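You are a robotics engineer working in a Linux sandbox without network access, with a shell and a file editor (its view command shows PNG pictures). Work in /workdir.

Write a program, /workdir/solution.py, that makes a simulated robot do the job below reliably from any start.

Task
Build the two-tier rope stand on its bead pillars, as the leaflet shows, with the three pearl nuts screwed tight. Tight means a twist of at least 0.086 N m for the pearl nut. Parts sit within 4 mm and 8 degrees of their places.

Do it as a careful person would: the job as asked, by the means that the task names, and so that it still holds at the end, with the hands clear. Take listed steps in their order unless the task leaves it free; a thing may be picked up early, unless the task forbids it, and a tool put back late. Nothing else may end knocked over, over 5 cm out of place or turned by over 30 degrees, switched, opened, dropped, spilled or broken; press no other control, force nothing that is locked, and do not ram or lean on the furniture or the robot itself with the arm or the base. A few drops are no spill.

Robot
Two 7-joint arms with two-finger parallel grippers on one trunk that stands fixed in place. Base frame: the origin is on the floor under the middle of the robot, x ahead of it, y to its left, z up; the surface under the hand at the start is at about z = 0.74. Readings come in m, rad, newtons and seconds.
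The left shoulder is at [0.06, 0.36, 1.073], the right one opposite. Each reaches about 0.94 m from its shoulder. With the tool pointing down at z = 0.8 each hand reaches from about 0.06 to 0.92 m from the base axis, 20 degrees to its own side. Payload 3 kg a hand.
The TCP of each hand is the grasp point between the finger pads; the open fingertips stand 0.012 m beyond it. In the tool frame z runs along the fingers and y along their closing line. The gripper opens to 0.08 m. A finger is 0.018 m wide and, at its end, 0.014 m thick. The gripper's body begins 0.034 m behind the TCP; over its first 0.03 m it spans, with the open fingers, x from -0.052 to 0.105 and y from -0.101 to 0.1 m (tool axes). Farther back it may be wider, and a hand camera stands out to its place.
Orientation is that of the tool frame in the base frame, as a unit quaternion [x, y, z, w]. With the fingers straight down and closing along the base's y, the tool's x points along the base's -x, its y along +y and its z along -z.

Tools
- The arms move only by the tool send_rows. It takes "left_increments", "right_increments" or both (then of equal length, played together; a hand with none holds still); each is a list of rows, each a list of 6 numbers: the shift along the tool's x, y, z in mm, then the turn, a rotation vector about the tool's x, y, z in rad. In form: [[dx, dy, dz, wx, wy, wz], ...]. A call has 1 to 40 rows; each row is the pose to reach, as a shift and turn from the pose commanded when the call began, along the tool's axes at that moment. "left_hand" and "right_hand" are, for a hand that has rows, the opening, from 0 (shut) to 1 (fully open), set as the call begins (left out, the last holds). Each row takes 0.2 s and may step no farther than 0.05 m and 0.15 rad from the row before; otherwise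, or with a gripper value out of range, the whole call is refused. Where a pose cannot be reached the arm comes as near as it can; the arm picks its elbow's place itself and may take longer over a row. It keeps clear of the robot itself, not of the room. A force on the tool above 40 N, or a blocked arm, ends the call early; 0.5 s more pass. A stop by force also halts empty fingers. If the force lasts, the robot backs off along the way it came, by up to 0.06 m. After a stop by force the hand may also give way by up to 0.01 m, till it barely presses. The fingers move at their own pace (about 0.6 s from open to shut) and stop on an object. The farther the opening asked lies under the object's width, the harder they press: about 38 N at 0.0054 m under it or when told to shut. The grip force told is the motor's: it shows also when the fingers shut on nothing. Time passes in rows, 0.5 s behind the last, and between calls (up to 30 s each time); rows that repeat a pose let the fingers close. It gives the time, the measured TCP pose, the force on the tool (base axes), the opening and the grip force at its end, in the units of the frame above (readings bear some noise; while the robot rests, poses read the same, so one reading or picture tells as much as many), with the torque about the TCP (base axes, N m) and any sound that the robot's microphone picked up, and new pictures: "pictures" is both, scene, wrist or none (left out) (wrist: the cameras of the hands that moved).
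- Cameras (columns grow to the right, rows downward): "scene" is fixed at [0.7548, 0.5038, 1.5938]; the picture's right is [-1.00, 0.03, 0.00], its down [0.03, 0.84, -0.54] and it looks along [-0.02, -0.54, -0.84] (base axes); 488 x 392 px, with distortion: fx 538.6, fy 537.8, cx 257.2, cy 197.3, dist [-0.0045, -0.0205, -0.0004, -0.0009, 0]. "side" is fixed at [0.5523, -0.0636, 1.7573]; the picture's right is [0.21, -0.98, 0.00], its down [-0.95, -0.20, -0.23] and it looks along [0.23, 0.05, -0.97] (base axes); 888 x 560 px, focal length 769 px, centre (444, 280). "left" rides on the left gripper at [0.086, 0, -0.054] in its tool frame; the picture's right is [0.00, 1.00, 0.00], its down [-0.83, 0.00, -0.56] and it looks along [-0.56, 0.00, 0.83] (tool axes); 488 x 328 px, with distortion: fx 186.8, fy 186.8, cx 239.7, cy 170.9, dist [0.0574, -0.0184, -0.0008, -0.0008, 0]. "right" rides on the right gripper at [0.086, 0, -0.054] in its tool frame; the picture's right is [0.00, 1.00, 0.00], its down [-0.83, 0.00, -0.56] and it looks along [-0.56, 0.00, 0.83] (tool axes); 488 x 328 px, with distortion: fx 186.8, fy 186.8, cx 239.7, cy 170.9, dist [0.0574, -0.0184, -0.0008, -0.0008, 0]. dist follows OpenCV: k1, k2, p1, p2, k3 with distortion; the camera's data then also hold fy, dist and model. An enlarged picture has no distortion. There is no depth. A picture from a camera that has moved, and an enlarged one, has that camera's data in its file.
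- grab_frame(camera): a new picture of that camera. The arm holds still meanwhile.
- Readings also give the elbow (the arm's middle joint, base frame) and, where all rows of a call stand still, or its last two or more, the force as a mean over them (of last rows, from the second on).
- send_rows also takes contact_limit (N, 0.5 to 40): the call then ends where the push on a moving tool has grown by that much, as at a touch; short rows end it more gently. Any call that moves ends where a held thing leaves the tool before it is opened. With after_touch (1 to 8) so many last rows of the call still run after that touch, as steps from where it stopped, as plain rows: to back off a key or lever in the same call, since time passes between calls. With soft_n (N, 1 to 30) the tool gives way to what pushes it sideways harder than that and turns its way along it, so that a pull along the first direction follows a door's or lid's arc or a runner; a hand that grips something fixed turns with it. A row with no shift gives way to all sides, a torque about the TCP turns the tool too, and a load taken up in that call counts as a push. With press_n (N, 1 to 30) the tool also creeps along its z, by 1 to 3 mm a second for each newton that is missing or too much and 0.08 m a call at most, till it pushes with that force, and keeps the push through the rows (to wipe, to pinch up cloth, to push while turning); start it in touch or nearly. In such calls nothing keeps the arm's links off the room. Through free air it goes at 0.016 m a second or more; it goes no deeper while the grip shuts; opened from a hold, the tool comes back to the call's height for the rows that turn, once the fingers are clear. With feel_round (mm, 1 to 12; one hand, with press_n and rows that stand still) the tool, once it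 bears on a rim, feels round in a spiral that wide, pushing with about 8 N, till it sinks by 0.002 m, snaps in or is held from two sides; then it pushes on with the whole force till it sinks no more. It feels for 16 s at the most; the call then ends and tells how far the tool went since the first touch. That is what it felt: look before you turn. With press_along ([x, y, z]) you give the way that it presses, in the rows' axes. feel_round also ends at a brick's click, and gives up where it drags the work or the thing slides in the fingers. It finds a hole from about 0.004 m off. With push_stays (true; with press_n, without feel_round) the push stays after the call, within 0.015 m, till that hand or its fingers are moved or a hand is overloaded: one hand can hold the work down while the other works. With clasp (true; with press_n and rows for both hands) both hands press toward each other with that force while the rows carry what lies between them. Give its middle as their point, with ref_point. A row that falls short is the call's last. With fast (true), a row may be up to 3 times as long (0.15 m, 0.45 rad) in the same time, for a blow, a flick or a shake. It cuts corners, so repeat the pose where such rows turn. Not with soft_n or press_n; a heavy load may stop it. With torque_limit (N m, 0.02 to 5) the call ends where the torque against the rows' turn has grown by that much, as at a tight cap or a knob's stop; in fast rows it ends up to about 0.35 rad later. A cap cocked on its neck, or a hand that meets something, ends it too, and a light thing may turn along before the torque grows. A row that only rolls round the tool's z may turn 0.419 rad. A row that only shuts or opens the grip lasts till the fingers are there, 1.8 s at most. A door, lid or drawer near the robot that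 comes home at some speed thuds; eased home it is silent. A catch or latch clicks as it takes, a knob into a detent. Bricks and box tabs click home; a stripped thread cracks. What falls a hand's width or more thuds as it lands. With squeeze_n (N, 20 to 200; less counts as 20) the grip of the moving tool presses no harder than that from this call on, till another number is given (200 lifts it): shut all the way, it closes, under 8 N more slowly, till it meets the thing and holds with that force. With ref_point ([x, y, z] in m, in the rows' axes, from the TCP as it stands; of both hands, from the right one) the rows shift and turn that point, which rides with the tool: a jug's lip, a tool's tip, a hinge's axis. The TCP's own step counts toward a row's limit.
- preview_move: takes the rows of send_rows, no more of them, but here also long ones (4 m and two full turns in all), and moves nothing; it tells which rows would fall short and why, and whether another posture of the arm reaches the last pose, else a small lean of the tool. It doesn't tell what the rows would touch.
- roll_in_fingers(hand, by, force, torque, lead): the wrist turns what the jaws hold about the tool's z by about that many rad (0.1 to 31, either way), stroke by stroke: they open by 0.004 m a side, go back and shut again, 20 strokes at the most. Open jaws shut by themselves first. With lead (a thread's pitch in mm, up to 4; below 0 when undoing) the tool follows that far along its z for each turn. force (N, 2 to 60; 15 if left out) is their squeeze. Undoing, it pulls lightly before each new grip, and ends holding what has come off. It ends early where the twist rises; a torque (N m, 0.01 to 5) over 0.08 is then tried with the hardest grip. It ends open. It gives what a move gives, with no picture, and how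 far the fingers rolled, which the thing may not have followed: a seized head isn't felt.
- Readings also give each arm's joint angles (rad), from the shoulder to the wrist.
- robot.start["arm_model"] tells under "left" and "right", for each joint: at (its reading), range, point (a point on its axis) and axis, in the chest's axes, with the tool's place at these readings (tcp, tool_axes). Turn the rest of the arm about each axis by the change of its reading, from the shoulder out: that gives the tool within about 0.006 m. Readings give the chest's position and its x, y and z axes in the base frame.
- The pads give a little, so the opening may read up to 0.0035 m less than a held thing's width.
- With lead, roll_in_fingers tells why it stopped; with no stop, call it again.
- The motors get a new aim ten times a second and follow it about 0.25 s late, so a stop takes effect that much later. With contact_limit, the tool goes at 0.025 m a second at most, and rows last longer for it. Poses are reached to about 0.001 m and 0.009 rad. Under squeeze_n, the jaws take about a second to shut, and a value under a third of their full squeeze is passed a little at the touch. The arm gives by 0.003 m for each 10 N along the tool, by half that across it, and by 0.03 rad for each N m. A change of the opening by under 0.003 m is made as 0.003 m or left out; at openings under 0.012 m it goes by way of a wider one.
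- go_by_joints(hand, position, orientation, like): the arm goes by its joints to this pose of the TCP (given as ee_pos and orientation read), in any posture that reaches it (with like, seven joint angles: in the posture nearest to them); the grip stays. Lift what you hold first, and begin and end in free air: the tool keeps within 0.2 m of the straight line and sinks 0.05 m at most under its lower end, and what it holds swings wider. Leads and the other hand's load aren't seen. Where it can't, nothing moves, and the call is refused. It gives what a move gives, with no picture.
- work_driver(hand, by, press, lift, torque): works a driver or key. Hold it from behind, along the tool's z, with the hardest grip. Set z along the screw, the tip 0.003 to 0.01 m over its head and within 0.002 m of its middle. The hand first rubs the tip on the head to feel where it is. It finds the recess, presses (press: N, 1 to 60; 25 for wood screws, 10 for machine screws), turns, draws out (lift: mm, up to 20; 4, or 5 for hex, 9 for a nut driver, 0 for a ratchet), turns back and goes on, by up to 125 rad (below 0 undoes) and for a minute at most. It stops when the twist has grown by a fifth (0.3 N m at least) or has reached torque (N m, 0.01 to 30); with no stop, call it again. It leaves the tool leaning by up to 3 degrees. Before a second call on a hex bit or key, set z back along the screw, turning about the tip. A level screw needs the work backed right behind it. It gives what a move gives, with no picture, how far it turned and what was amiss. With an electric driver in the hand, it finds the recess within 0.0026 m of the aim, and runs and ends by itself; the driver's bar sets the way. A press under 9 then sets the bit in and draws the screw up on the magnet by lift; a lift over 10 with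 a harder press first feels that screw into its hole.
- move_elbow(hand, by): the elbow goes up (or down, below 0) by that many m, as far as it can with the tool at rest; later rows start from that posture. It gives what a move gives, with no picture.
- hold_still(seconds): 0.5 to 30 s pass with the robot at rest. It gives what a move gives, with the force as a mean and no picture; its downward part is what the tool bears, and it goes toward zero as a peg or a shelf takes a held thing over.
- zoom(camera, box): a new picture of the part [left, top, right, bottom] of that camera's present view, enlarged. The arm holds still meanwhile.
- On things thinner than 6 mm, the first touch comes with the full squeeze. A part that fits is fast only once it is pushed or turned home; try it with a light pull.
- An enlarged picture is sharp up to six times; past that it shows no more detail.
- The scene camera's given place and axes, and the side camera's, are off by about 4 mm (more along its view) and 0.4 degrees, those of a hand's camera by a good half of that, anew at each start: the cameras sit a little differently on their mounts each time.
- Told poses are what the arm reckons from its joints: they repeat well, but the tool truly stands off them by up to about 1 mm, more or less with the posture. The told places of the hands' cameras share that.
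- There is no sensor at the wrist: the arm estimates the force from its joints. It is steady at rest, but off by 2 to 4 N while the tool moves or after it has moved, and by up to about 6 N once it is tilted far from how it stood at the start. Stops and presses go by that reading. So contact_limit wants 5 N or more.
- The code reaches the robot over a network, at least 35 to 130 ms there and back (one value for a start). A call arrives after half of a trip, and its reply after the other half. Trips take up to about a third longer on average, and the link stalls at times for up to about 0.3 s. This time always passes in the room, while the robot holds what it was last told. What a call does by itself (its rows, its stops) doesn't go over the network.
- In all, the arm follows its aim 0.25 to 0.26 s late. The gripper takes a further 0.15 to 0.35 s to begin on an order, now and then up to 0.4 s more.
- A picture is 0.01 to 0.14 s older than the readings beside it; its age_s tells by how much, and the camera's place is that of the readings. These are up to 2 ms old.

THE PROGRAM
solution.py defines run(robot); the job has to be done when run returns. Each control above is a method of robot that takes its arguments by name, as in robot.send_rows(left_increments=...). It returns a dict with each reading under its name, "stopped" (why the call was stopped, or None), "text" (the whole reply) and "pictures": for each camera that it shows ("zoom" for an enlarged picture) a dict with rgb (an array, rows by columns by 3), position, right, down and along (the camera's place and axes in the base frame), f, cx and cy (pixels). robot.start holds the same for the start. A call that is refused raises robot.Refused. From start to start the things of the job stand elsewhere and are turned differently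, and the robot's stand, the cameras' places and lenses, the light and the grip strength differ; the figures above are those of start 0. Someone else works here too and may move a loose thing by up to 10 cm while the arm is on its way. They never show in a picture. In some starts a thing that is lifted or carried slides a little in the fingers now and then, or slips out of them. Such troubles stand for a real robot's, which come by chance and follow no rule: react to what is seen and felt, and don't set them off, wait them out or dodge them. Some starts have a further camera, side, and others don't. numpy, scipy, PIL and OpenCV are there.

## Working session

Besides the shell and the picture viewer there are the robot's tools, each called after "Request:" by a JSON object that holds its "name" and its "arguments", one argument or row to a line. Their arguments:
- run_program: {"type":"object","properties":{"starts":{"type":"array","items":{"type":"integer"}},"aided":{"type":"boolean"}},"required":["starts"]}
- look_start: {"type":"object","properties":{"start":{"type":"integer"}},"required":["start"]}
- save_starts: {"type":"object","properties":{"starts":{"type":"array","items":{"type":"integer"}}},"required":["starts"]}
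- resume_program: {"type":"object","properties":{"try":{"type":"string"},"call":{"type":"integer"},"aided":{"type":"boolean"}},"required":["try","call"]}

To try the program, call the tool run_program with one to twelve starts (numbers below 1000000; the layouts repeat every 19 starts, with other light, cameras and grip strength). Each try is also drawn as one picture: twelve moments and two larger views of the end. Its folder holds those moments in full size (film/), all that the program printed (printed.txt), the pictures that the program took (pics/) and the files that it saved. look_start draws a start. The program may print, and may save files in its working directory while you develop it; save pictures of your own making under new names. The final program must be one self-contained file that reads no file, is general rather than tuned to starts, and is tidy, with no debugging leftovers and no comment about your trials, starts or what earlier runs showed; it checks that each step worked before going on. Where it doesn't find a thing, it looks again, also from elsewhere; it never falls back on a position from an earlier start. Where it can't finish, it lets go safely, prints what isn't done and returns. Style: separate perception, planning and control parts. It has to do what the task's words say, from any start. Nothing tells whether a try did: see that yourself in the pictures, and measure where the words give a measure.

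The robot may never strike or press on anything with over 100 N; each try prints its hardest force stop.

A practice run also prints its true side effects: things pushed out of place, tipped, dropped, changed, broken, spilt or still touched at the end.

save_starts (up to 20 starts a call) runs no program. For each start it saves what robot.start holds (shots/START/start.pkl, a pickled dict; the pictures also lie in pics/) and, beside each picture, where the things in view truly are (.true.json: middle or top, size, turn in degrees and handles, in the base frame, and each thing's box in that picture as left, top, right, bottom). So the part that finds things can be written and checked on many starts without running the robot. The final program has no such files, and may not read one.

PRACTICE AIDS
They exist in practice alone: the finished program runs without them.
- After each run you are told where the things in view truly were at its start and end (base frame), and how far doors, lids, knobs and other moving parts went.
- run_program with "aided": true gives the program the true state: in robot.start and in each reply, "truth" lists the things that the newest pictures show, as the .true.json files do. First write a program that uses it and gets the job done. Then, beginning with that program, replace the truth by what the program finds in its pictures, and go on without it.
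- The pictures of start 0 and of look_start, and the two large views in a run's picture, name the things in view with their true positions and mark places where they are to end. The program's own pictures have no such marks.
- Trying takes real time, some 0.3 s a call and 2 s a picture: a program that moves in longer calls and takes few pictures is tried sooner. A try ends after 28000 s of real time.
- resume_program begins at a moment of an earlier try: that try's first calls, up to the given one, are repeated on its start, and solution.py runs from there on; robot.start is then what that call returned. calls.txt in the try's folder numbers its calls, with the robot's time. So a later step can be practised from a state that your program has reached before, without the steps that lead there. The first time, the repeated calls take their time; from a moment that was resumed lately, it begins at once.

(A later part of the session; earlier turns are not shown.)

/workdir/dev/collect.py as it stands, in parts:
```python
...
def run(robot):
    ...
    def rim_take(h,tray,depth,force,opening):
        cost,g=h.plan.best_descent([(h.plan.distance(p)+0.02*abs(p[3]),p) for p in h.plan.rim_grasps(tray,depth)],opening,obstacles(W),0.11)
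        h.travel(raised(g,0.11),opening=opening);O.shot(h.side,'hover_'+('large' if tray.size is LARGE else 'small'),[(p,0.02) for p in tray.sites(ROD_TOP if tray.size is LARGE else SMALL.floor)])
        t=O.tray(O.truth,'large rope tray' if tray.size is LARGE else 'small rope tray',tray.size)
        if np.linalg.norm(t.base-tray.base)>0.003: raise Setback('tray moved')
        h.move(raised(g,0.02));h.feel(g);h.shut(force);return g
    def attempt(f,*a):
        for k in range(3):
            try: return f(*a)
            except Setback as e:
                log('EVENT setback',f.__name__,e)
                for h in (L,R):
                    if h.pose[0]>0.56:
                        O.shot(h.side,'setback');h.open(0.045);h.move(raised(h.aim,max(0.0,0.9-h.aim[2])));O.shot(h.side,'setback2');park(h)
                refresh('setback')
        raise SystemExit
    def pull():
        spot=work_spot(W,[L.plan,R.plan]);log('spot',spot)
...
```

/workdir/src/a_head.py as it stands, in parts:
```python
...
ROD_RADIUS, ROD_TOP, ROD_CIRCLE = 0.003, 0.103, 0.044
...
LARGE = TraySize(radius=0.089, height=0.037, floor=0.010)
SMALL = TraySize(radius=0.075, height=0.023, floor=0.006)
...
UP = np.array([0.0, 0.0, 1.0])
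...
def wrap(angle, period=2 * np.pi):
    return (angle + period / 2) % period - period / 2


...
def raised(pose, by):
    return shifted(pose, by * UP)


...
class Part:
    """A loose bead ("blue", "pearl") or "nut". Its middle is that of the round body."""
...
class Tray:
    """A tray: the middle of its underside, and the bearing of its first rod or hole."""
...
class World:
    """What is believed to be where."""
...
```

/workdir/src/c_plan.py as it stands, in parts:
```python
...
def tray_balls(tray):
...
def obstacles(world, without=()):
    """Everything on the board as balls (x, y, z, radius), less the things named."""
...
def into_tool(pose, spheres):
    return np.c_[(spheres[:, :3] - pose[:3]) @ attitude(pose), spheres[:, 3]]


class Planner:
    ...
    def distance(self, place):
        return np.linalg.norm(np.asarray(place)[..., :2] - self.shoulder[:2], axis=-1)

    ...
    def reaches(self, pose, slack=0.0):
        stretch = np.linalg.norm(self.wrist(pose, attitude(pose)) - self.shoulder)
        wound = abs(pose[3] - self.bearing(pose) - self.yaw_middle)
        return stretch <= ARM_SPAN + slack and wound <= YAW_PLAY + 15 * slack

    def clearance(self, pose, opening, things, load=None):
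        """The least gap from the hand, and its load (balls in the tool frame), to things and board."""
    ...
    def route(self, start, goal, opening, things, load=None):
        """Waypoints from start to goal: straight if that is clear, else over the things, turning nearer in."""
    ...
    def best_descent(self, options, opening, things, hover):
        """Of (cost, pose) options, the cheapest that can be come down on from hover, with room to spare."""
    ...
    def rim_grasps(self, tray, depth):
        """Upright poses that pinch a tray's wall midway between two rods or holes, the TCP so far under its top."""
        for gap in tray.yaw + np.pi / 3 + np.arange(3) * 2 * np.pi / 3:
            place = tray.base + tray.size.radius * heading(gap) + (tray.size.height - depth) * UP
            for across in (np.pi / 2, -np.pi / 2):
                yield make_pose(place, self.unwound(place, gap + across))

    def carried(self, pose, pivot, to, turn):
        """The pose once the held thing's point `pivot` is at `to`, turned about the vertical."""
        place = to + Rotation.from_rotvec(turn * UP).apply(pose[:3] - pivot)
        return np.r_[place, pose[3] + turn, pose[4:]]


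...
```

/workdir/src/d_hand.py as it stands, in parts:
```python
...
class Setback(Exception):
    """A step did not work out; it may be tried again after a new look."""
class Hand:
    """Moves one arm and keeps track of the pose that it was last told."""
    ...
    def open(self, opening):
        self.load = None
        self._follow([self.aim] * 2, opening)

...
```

View /workdir/runs/015_start9/film.png

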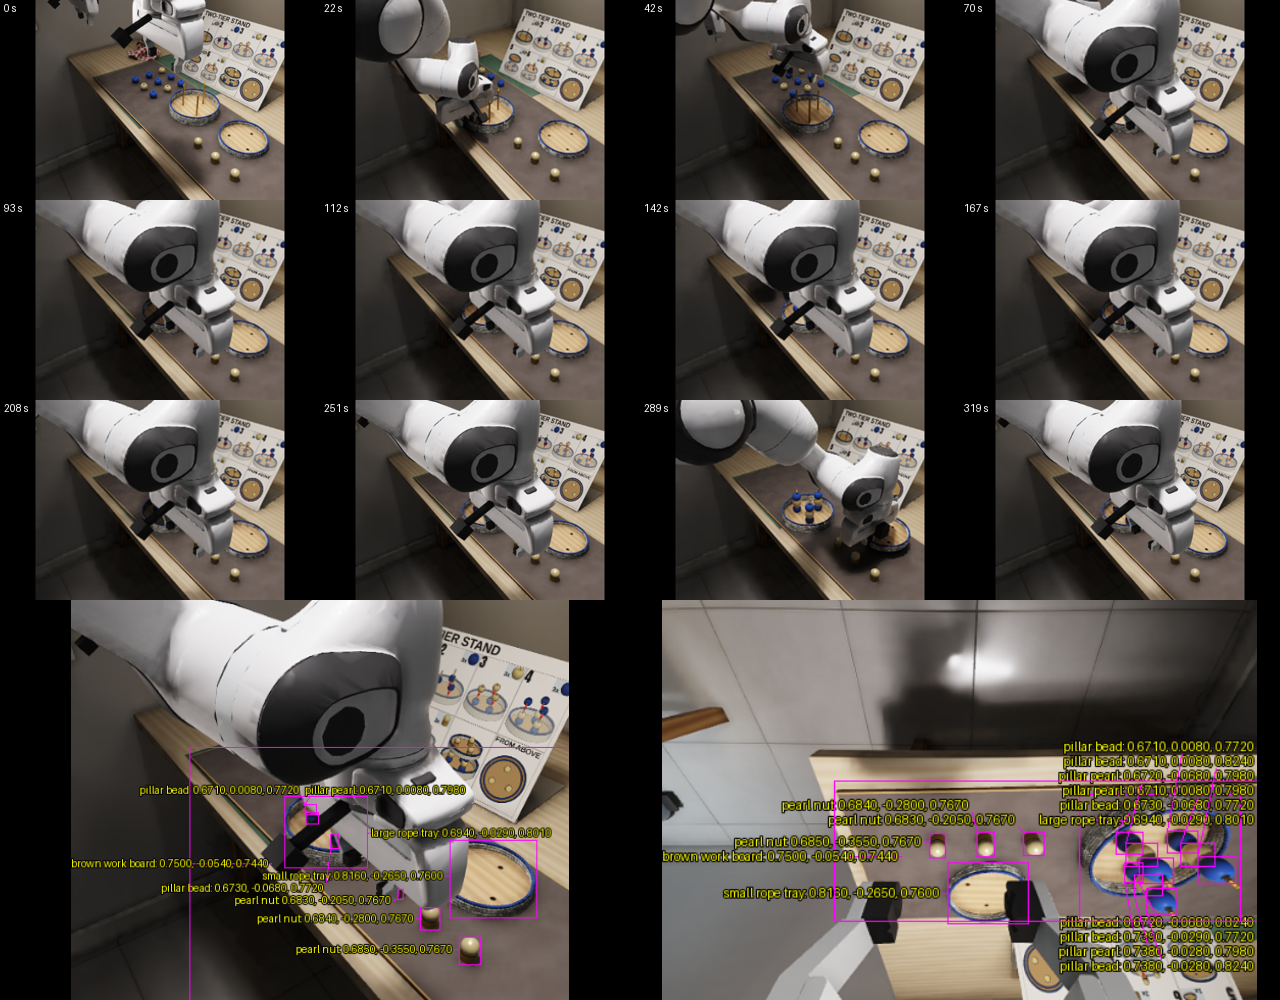

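```bash
cd /workdir && sed -n '/ 8[0-9] /,+3p' runs/015_start9/log.txt | head -0; grep -n -B8 -A3 'EVENT setback bead' runs/015_start9/log.txt | cut -c1-330; grep -n -B8 'EVENT setback lid' runs/015_start9/log.txt | head -12| cut -c1-300
cat > dev/t1.py <<'E'
import pickle
exec(open('src/a_head.py').read()+open('src/c_plan.py').read()+open('src/d_hand.py').read())
np.set_printoptions(precision=4,suppress=True,linewidth=200)
class Rb: pass
rb=Rb();rb.start=pickle.load(open('shots/9/start.pkl','rb'))
W=World(0.749);W.stand=Tray(LARGE,np.array([0.694,-0.029,0.749]),np.radians(1));W.top=Tray(SMALL,np.array([0.819,-0.267,0.749]),np.radians(1));W.beads_on=[3,3,3]
W.loose=[Part('nut',np.array([0.684,y,0.7725])) for y in(-0.205,-0.28,-0.355)]
R=Hand(rb,'right',W);h=R;tray=W.top
cost,g=h.plan.best_descent([(h.plan.distance(p)+0.02*abs(p[3]),p) for p in h.plan.rim_grasps(tray,0.002)],0.024,obstacles(W),0.11)
print(g,[p for p in h.plan.rim_grasps(tray,0.002)])
t=tray;load=into_tool(g,tray_balls(t));dest=W.stand.base+ROD_TOP*UP
p=R.plan.carried(g,t.base,dest,wrap(W.stand.yaw-t.yaw,2*np.pi/3));print(p)
th=obstacles(W,[t])
for q in(raised(g,0.03),raised(p,0.02),raised(g,0.13)): print(q,R.plan.reaches(q),R.plan.clearance(q,0.007,th,load),R.plan.distance(q))
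print(R.plan.route(raised(g,0.03),raised(p,0.02),0.007,th,load))
E
python3 dev/t1.py
```

```text
24-[83]   55 67.2 l [0.6799, -0.0465, 0.9251] w 0.08 0.0 f [0.1, -0.3, -0.1] q [0.7, 0.8, -0.1, 1.3, -0.2, 1.1, 1.7] {'left_hand': 1.0} 
25-[84] take blue [0.715 0.246 0.762] [-10.7174   0.    ]
26-[86]   58 70.1 l [0.7147, 0.2452, 0.8158] w 0.0441 0.1 f [1.9, -0.7, -1.1] q [0.0, 0.7, 0.2, 1.7, -0.2, 0.7, 0.1] {'left_hand': 0.5499999999999999} 
27-[88]   61 71.2 l [0.7148, 0.246, 0.7836] w 0.0441 0.2 f [1.5, -1.6, 0.7] q [0.0, 0.8, 0.1, 1.7, -0.2, 0.7, 0.1] {} 
28-[89]   62 72.4 l [0.7149, 0.2461, 0.7653] w 0.0441 0.0 f [0.7, 0.3, 0.9] q [0.0, 0.8, 0.1, 1.7, -0.2, 0.6, 0.1] {'contact_limit': 6.0} 
29-[93]   63 74.2 l [0.7149, 0.2461, 0.7655] w 0.0292 25.9 f [0.7, 0.3, 0.7] q [0.0, 0.8, 0.1, 1.7, -0.2, 0.6, 0.1] {'squeeze_n': 25, 'left_hand': 0.0} 
30-[95]   66 75.0 l [0.7142, 0.2464, 0.7851] w 0.0292 26.0 f [0.3, 0.7, -1.3] q [0.0, 0.8, 0.1, 1.7, -0.2, 0.7, 0.1] {} 
31-[99]   67 76.9 l [0.7147, 0.2467, 0.876] w 0.0139 0.0 f [0.6, -0.3, 0.2] q [-0.0, 0.6, 0.2, 1.8, -0.2, 0.8, 0.1] {} stopped in row 4 (left hand): the held thing left the tool; the commanded pose is now the measured one
32:[99] EVENT setback bead the left hand did not get there (stopped in row 4 (left hand): the held thing left the tool; the commanded pose is now the measured one)
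33-[101]   69 78.3 l [0.7147, 0.2467, 0.8759] w 0.0454 0.0 f [0.2, -0.5, -0.3] q [-0.0, 0.6, 0.2, 1.8, -0.2, 0.8, 0.1] {'left_hand': 0.5625} 
34-[102]   70 79.0 l [0.7147, 0.2464, 0.8999] w 0.0454 0.1 f [-0.3, -0.4, -0.2] q [-0.0, 0.6, 0.2, 1.8, -0.1, 0.8, 0.1] {} 
35-[104]   72 81.4 l [0.5198, 0.3299, 0.9797] w 0.0454 0.0 f [0.9, -2.2, -0.3] q [-0.1, -0.1, 0.2, 2.5, 0.0, 0.8, 0.0] {} 
147-[377]   248 249.6 l [0.5411, 0.275, 0.9673] w 0.0403 0.0 f [1.0, -1.3, 0.3] q [-0.1, -0.0, 0.3, 2.4, -0.0, 0.8, -0.3] {} 
148-[378]   249 250.9 l [0.5198, 0.3303, 0.9803] w 0.0403 0.0 f [-1.6, 0.1, -0.1] q [-0.2, -0.1, 0.2, 2.5, 0.0, 0.8, 0.0] {} 
149-[382]   252 254.2 r [0.7128, -0.0285, 0.9081] w 0.0596 0.0 f [-0.7, -0.2, -1.0] q [0.5, 0.7, -0.0, 1.4, 0.0, 1.0, 0.5] {'right_hand': 0.75} 
150-[387]   257 257.8 r [0.7446, -0.2679, 0.8798] w 0.0237 0.1 f [-0.5, -0.4, 0.8] q [0.4, 0.7, -0.3, 1.6, 0.3, 0.9, 1.5] {'right_hand': 0.3} 
151-[390]   262 259.1 r [0.7445, -0.2678, 0.7904] w 0.0237 0.0 f [-0.3, -1.8, 0.1] q [0.4, 0.8, -0.3, 1.6, 0.3, 0.8, 1.5] {} 
152-[391]   263 260.4 r [0.7439, -0.2685, 0.7696] w 0.0237 0.0 f [-0.3, -1.4, -1.1] q [0.4, 0.9, -0.3, 1.6, 0.4, 0.7, 1.5] {'contact_limit': 6.0} 
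153-[396]   264 261.8 r [0.7439, -0.2685, 0.7696] w 0.0063 44.3 f [0.2, -1.4, -1.0] q [0.4, 0.9, -0.3, 1.6, 0.4, 0.7, 1.5] {'squeeze_n': 60, 'right_hand': 0.0} 
154-[401]   269 262.9 r [0.7438, -0.2676, 0.7999] w 0.0063 44.1 f [-1.4, -0.6, -2.3] q [0.4, 0.8, -0.3, 1.6, 0.3, 0.8, 1.5] {} 
155:[404] EVENT setback lid no clear way for the right hand
--
157-[413]   272 269.3 r [0.7435, -0.2684, 0.8995] w 0.0454 0.1 f [0.0, -1.0, -1.1] q [0.4, 0.7, -0.4, 1.6, 0.3, 0.9, 1.5] {} 
158-[416]   274 272.7 r [0.5194, -0.3298, 0.979] w 0.0454 0.0 f [-0.7, -0.6, -1.2] q [0.4, -0.1, -0.3, 2.5, -0.1, 0.8, 0.1] {} 
[ 0.744  -0.2683  0.77   -1.5533  0.      0.    ] [array([ 0.8554, -0.2014,  0.77  ,  2.6354,  0.    ,  0.    ]), array([ 0.8554, -0.2014,  0.77  , -0.5061,  0.    ,  0.    ]), array([ 0.744 , -0.2683,  0.77  , -1.5533,  0.    ,  0.    ]), array([ 0.744 , -0.2683,  0.77  ,  1.5882,  0.    ,  0.    ]), array([ 0.8576, -0.3313,  0.77  ,  0.5411,  0.    ,  0.    ]), array([ 0.8576, -0.3313,  0.77  ,  3.6826,  0.    ,  0.    ])]
[ 0.619  -0.0303  0.873  -1.5533  0.      0.    ]
[ 0.744  -0.2683  0.8    -1.5533  0.      0.    ] True 0.032467049630787004 0.6903879276959021
[ 0.619  -0.0303  0.893  -1.5533  0.      0.    ] False 0.02008760086136667 0.6492646672063817
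[ 0.744  -0.2683  0.9    -1.5533  0.      0.    ] True 0.10851634188005016 0.6903879276959021
None
```

```bash
cd /workdir && python3 - <<'E'
s=open('dev/collect.py').read()
s=s.replace("for p in h.plan.rim_grasps(tray,depth)]","for p in h.plan.rim_grasps(tray,depth) if p[3]>0]")
s=s.replace("        raise SystemExit\n","        raise Setback('gave up')\n")
open('dev/collect.py','w').write(s)
E
cat src/a_head.py src/c_plan.py src/d_hand.py dev/collect.py > solution.py
```

```text
(no output)
```

Request:
{"name": "run_program", "arguments": {
  "starts": [0,1,2,3,5,6],
  "aided": true
}}

```text
start 0: the program ran to its end; ended at 360 s after 359 calls; force stops 0; side effects: none; picture: runs/016_start0/film.png
truly, at the start (base frame, m): large rope tray middle [0.8, -0.05, 0.801], turned -90.0 degrees; small rope tray middle [0.82, -0.265, 0.76], turned -90.0 degrees; pillar bead middle [0.865, 0.11, 0.762], turned -90.0 degrees; pillar bead middle [0.795, 0.18, 0.762], turned -90.0 degrees; pillar bead middle [0.725, 0.25, 0.762], turned -90.0 degrees; pillar pearl middle [0.795, 0.11, 0.762], turned -90.0 degrees; pillar pearl middle [0.725, 0.18, 0.762], turned -90.0 degrees; pillar pearl middle [0.865, 0.25, 0.762], turned -90.0 degrees; pillar bead middle [0.725, 0.11, 0.762], turned -90.0 degrees; pillar bead middle [0.865, 0.18, 0.762], turned -90.0 degrees; pillar bead middle [0.795, 0.25, 0.762], turned -90.0 degrees; pearl nut middle [0.685, -0.2, 0.767], turned -90.0 degrees; pearl nut middle [0.685, -0.275, 0.767], turned -90.0 degrees; pearl nut middle [0.685, -0.35, 0.767], turned -90.0 degrees; brown work board middle [0.755, -0.05, 0.744], turned -90.0 degrees
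truly, at the end (base frame, m): large rope tray middle [0.688, -0.038, 0.801], turned -90.0 degrees; small rope tray middle [0.687, -0.038, 0.848], turned -90.0 degrees; pillar bead middle [0.666, -0.076, 0.824], turned -80.0 degrees; pillar bead middle [0.666, -0.075, 0.772], turned -92.0 degrees; pillar bead middle [0.731, -0.038, 0.772], turned -89.0 degrees; pillar pearl middle [0.666, 0.0, 0.798], turned -89.0 degrees; pillar pearl middle [0.731, -0.038, 0.798], turned -91.0 degrees; pillar pearl middle [0.666, -0.075, 0.798], turned -90.0 degrees; pillar bead middle [0.732, -0.038, 0.824], turned -91.0 degrees; pillar bead middle [0.665, 0.0, 0.824], turned -99.0 degrees; pillar bead middle [0.665, 0.0, 0.772], turned -90.0 degrees; pearl nut middle [0.679, -0.204, 0.767], turned -92.0 degrees; pearl nut middle [0.681, -0.274, 0.767], turned -88.0 degrees; pearl nut middle [0.688, -0.35, 0.767], turned -90.0 degrees; brown work board middle [0.755, -0.05, 0.744], turned -90.0 degrees

start 1: the program crashed; ended at 271 s after 264 calls; force stops 0; side effects: none; picture: runs/016_start1/film.png
truly, at the start (base frame, m): large rope tray middle [0.8, -0.05, 0.801], turned -90.0 degrees; small rope tray middle [0.82, -0.265, 0.76], turned -90.0 degrees; pillar bead middle [0.865, 0.11, 0.762], turned -90.0 degrees; pillar bead middle [0.795, 0.18, 0.762], turned -90.0 degrees; pillar bead middle [0.725, 0.25, 0.762], turned -90.0 degrees; pillar pearl middle [0.795, 0.11, 0.762], turned -90.0 degrees; pillar pearl middle [0.725, 0.18, 0.762], turned -90.0 degrees; pillar pearl middle [0.865, 0.25, 0.762], turned -90.0 degrees; pillar bead middle [0.725, 0.11, 0.762], turned -90.0 degrees; pillar bead middle [0.865, 0.18, 0.762], turned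 -90.0 degrees; pillar bead middle [0.795, 0.25, 0.762], turned -90.0 degrees; pearl nut middle [0.685, -0.2, 0.767], turned -90.0 degrees; pearl nut middle [0.685, -0.275, 0.767], turned -90.0 degrees; pearl nut middle [0.685, -0.35, 0.767], turned -90.0 degrees; brown work board middle [0.755, -0.05, 0.744], turned -90.0 degrees
truly, at the end (base frame, m): large rope tray middle [0.696, -0.026, 0.801], turned -90.0 degrees; small rope tray middle [0.725, -0.163, 0.792], turned -92.0 degrees; pillar bead middle [0.675, 0.012, 0.824], turned -93.0 degrees; pillar bead middle [0.675, -0.063, 0.772], turned -90.0 degrees; pillar bead middle [0.741, -0.026, 0.772], turned -89.0 degrees; pillar pearl middle [0.675, 0.013, 0.798], turned -93.0 degrees; pillar pearl middle [0.74, -0.025, 0.798], turned -94.0 degrees; pillar pearl middle [0.675, -0.064, 0.798], turned -88.0 degrees; pillar bead middle [0.703, 0.08, 0.762], turned 41.0 degrees; pillar bead middle [0.74, -0.026, 0.824], turned -97.0 degrees; pillar bead middle [0.674, 0.012, 0.772], turned -90.0 degrees; pearl nut middle [0.681, -0.199, 0.767], turned -93.0 degrees; pearl nut middle [0.685, -0.275, 0.767], turned -90.0 degrees; pearl nut middle [0.685, -0.35, 0.767], turned -90.0 degrees; brown work board middle [0.755, -0.05, 0.744], turned -90.0 degrees; leaflet middle [1.058, -0.023, 0.873], turned -98.0 degrees
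Traceback (most recent call last):
  File "solution.py", line 584, in run
    attempt(lid);refresh('lid')
    ~~~~~~~^^^^^
  File "solution.py", line 513, in attempt
    try: return f(*a)
                ~^^^^
  File "solution.py", line 576, in lid
    g=rim_take(R,W.top,0.002,60,0.024);t=W.top;O.shot('right','gripped_top',[(q,0.02) for q in t.sites(SMALL.floor)])
  File "solution.py", line 507, in rim_take
    h.travel(raised(g,0.11),opening=opening);O.shot(h.side,'hover_'+('large' if tray.size is LARGE else 'small'),[(p,0.02) for p in tray.sites(ROD_TOP if tray.size is LARGE else SMALL.floor)])
             ~~~~~~^^^^^^^^
  File "solution.py", line 77, in raised
    return shifted(pose, by * UP)
  File "solution.py", line 73, in shifted
    return pose + np.r_[by, 0.0, 0.0, 0.0]
           ~~~~~^~~~~~~~~~~~~~~~~~~~~~~~~~
TypeError: unsupported operand type(s) for +: 'NoneType' and 'float'

start 2: the program ran to its end; ended at 373 s after 354 calls; force stops 0; side effects: none; picture: runs/016_start2/film.png
truly, at the start (base frame, m): large rope tray middle [0.804, -0.062, 0.801], turned -90.0 degrees; small rope tray middle [0.824, -0.277, 0.76], turned -90.0 degrees; pillar bead middle [0.868, 0.098, 0.762], turned -90.0 degrees; pillar bead middle [0.798, 0.168, 0.762], turned -90.0 degrees; pillar bead middle [0.727, 0.237, 0.762], turned -90.0 degrees; pillar pearl middle [0.798, 0.098, 0.762], turned -90.0 degrees; pillar pearl middle [0.728, 0.167, 0.762], turned -90.0 degrees; pillar pearl middle [0.867, 0.238, 0.762], turned -90.0 degrees; pillar bead middle [0.728, 0.097, 0.762], turned -90.0 degrees; pillar bead middle [0.868, 0.168, 0.762], turned -90.0 degrees; pillar bead middle [0.797, 0.238, 0.762], turned -90.0 degrees; pearl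 nut middle [0.689, -0.213, 0.767], turned -90.0 degrees; pearl nut middle [0.689, -0.288, 0.767], turned -90.0 degrees; pearl nut middle [0.69, -0.363, 0.767], turned -90.0 degrees; brown work board middle [0.759, -0.063, 0.744], turned -90.0 degrees
truly, at the end (base frame, m): large rope tray middle [0.697, -0.05, 0.801], turned -90.0 degrees; small rope tray middle [0.696, -0.05, 0.848], turned -90.0 degrees; pillar bead middle [0.675, -0.088, 0.824], turned -86.0 degrees; pillar bead middle [0.676, -0.088, 0.772], turned -91.0 degrees; pillar bead middle [0.741, -0.049, 0.772], turned -89.0 degrees; pillar pearl middle [0.675, -0.012, 0.798], turned -81.0 degrees; pillar pearl middle [0.741, -0.05, 0.798], turned -95.0 degrees; pillar pearl middle [0.675, -0.089, 0.798], turned -69.0 degrees; pillar bead middle [0.741, -0.05, 0.824], turned -99.0 degrees; pillar bead middle [0.676, -0.012, 0.824], turned -86.0 degrees; pillar bead middle [0.676, -0.011, 0.772], turned -88.0 degrees; pearl nut middle [0.685, -0.215, 0.767], turned -91.0 degrees; pearl nut middle [0.689, -0.288, 0.767], turned -90.0 degrees; pearl nut middle [0.694, -0.363, 0.767], turned -91.0 degrees; brown work board middle [0.759, -0.063, 0.744], turned -90.0 degrees

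start 3: the program ran to its end; ended at 369 s after 368 calls; force stops 0; side effects: none; picture: runs/016_start3/film.png
truly, at the start (base frame, m): large rope tray middle [0.8, -0.05, 0.801], turned -90.0 degrees; small rope tray middle [0.82, -0.265, 0.76], turned -90.0 degrees; pillar bead middle [0.865, 0.11, 0.762], turned -90.0 degrees; pillar bead middle [0.795, 0.18, 0.762], turned -90.0 degrees; pillar bead middle [0.725, 0.25, 0.762], turned -90.0 degrees; pillar pearl middle [0.795, 0.11, 0.762], turned -90.0 degrees; pillar pearl middle [0.725, 0.18, 0.762], turned -90.0 degrees; pillar pearl middle [0.865, 0.25, 0.762], turned -90.0 degrees; pillar bead middle [0.725, 0.11, 0.762], turned -90.0 degrees; pillar bead middle [0.865, 0.18, 0.762], turned -90.0 degrees; pillar bead middle [0.795, 0.25, 0.762], turned -90.0 degrees; pearl nut middle [0.685, -0.2, 0.767], turned -90.0 degrees; pearl nut middle [0.685, -0.275, 0.767], turned -90.0 degrees; pearl nut middle [0.685, -0.35, 0.767], turned -90.0 degrees; brown work board middle [0.755, -0.05, 0.744], turned -90.0 degrees
truly, at the end (base frame, m): large rope tray middle [0.717, -0.031, 0.801], turned -92.0 degrees; small rope tray middle [0.718, -0.031, 0.848], turned -92.0 degrees; pillar bead middle [0.694, -0.068, 0.824], turned -93.0 degrees; pillar bead middle [0.695, -0.068, 0.772], turned -92.0 degrees; pillar bead middle [0.761, -0.032, 0.772], turned -91.0 degrees; pillar pearl middle [0.697, 0.007, 0.798], turned -91.0 degrees; pillar pearl middle [0.761, -0.032, 0.798], turned -97.0 degrees; pillar pearl middle [0.695, -0.069, 0.798], turned -91.0 degrees; pillar bead middle [0.761, -0.032, 0.824], turned -85.0 degrees; pillar bead middle [0.697, 0.008, 0.824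], turned -101.0 degrees; pillar bead middle [0.697, 0.008, 0.772], turned -92.0 degrees; pearl nut middle [0.685, -0.2, 0.767], turned -90.0 degrees; pearl nut middle [0.686, -0.275, 0.767], turned -90.0 degrees; pearl nut middle [0.689, -0.352, 0.767], turned -94.0 degrees; brown work board middle [0.755, -0.05, 0.744], turned -90.0 degrees

start 5: the program ran to its end; ended at 356 s after 367 calls; force stops 0; side effects: none; picture: runs/016_start5/film.png
truly, at the start (base frame, m): large rope tray middle [0.787, -0.062, 0.801], turned -90.0 degrees; small rope tray middle [0.807, -0.277, 0.76], turned -90.0 degrees; pillar bead middle [0.852, 0.098, 0.762], turned -90.0 degrees; pillar bead middle [0.782, 0.168, 0.762], turned -90.0 degrees; pillar bead middle [0.712, 0.238, 0.762], turned -90.0 degrees; pillar pearl middle [0.782, 0.098, 0.762], turned -90.0 degrees; pillar pearl middle [0.712, 0.168, 0.762], turned -90.0 degrees; pillar pearl middle [0.852, 0.238, 0.762], turned -90.0 degrees; pillar bead middle [0.712, 0.098, 0.762], turned -90.0 degrees; pillar bead middle [0.852, 0.168, 0.762], turned -90.0 degrees; pillar bead middle [0.782, 0.238, 0.762], turned -90.0 degrees; pearl nut middle [0.672, -0.212, 0.767], turned -90.0 degrees; pearl nut middle [0.672, -0.287, 0.767], turned -90.0 degrees; pearl nut middle [0.672, -0.362, 0.767], turned -90.0 degrees; brown work board middle [0.742, -0.062, 0.744], turned -90.0 degrees
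truly, at the end (base frame, m): large rope tray middle [0.687, -0.057, 0.801], turned -92.0 degrees; small rope tray middle [0.687, -0.057, 0.848], turned -92.0 degrees; pillar bead middle [0.664, -0.094, 0.824], turned -95.0 degrees; pillar bead middle [0.664, -0.094, 0.772], turned -91.0 degrees; pillar bead middle [0.73, -0.059, 0.772], turned -90.0 degrees; pillar pearl middle [0.665, -0.019, 0.798], turned -86.0 degrees; pillar pearl middle [0.73, -0.059, 0.798], turned -90.0 degrees; pillar pearl middle [0.663, -0.095, 0.798], turned -97.0 degrees; pillar bead middle [0.731, -0.058, 0.824], turned -90.0 degrees; pillar bead middle [0.666, -0.019, 0.824], turned -81.0 degrees; pillar bead middle [0.666, -0.018, 0.772], turned -91.0 degrees; pearl nut middle [0.667, -0.215, 0.767], turned -91.0 degrees; pearl nut middle [0.671, -0.288, 0.767], turned -91.0 degrees; pearl nut middle [0.678, -0.364, 0.767], turned -92.0 degrees; brown work board middle [0.742, -0.062, 0.744], turned -90.0 degrees

start 6: the program ran to its end; ended at 378 s after 359 calls; force stops 0; side effects: none; picture: runs/016_start6/film.png
truly, at the start (base frame, m): large rope tray middle [0.789, -0.059, 0.801], turned -89.0 degrees; small rope tray middle [0.812, -0.273, 0.76], turned -89.0 degrees; pillar bead middle [0.851, 0.102, 0.762], turned -89.0 degrees; pillar bead middle [0.78, 0.171, 0.762], turned -89.0 degrees; pillar bead middle [0.709, 0.24, 0.762], turned -89.0 degrees; pillar pearl middle [0.781, 0.101, 0.762], turned -89.0 degrees; pillar pearl middle [0.71, 0.17, 0.762], turned -89.0 degrees; pillar pearl middle [0.849, 0.242, 0.762], turned -89.0 degrees; pillar bead middle [0.711, 0.1, 0.762], turned -89.0 degrees; pillar bead middle [0.85,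 0.172, 0.762], turned -89.0 degrees; pillar bead middle [0.779, 0.241, 0.762], turned -89.0 degrees; pearl nut middle [0.676, -0.21, 0.767], turned -89.0 degrees; pearl nut middle [0.677, -0.285, 0.767], turned -89.0 degrees; pearl nut middle [0.678, -0.36, 0.767], turned -89.0 degrees; brown work board middle [0.744, -0.059, 0.744], turned -89.0 degrees
truly, at the end (base frame, m): large rope tray middle [0.679, -0.046, 0.801], turned -90.0 degrees; small rope tray middle [0.678, -0.046, 0.848], turned -90.0 degrees; pillar bead middle [0.657, -0.084, 0.824], turned -88.0 degrees; pillar bead middle [0.657, -0.084, 0.772], turned -92.0 degrees; pillar bead middle [0.722, -0.046, 0.772], turned -91.0 degrees; pillar pearl middle [0.657, -0.007, 0.798], turned -88.0 degrees; pillar pearl middle [0.722, -0.047, 0.798], turned -91.0 degrees; pillar pearl middle [0.657, -0.084, 0.798], turned -92.0 degrees; pillar bead middle [0.722, -0.046, 0.824], turned -91.0 degrees; pillar bead middle [0.656, -0.008, 0.824], turned -88.0 degrees; pillar bead middle [0.657, -0.007, 0.772], turned -88.0 degrees; pearl nut middle [0.673, -0.213, 0.767], turned -89.0 degrees; pearl nut middle [0.674, -0.286, 0.767], turned -90.0 degrees; pearl nut middle [0.682, -0.358, 0.767], turned -88.0 degrees; brown work board middle [0.744, -0.059, 0.744], turned -89.0 degrees
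```

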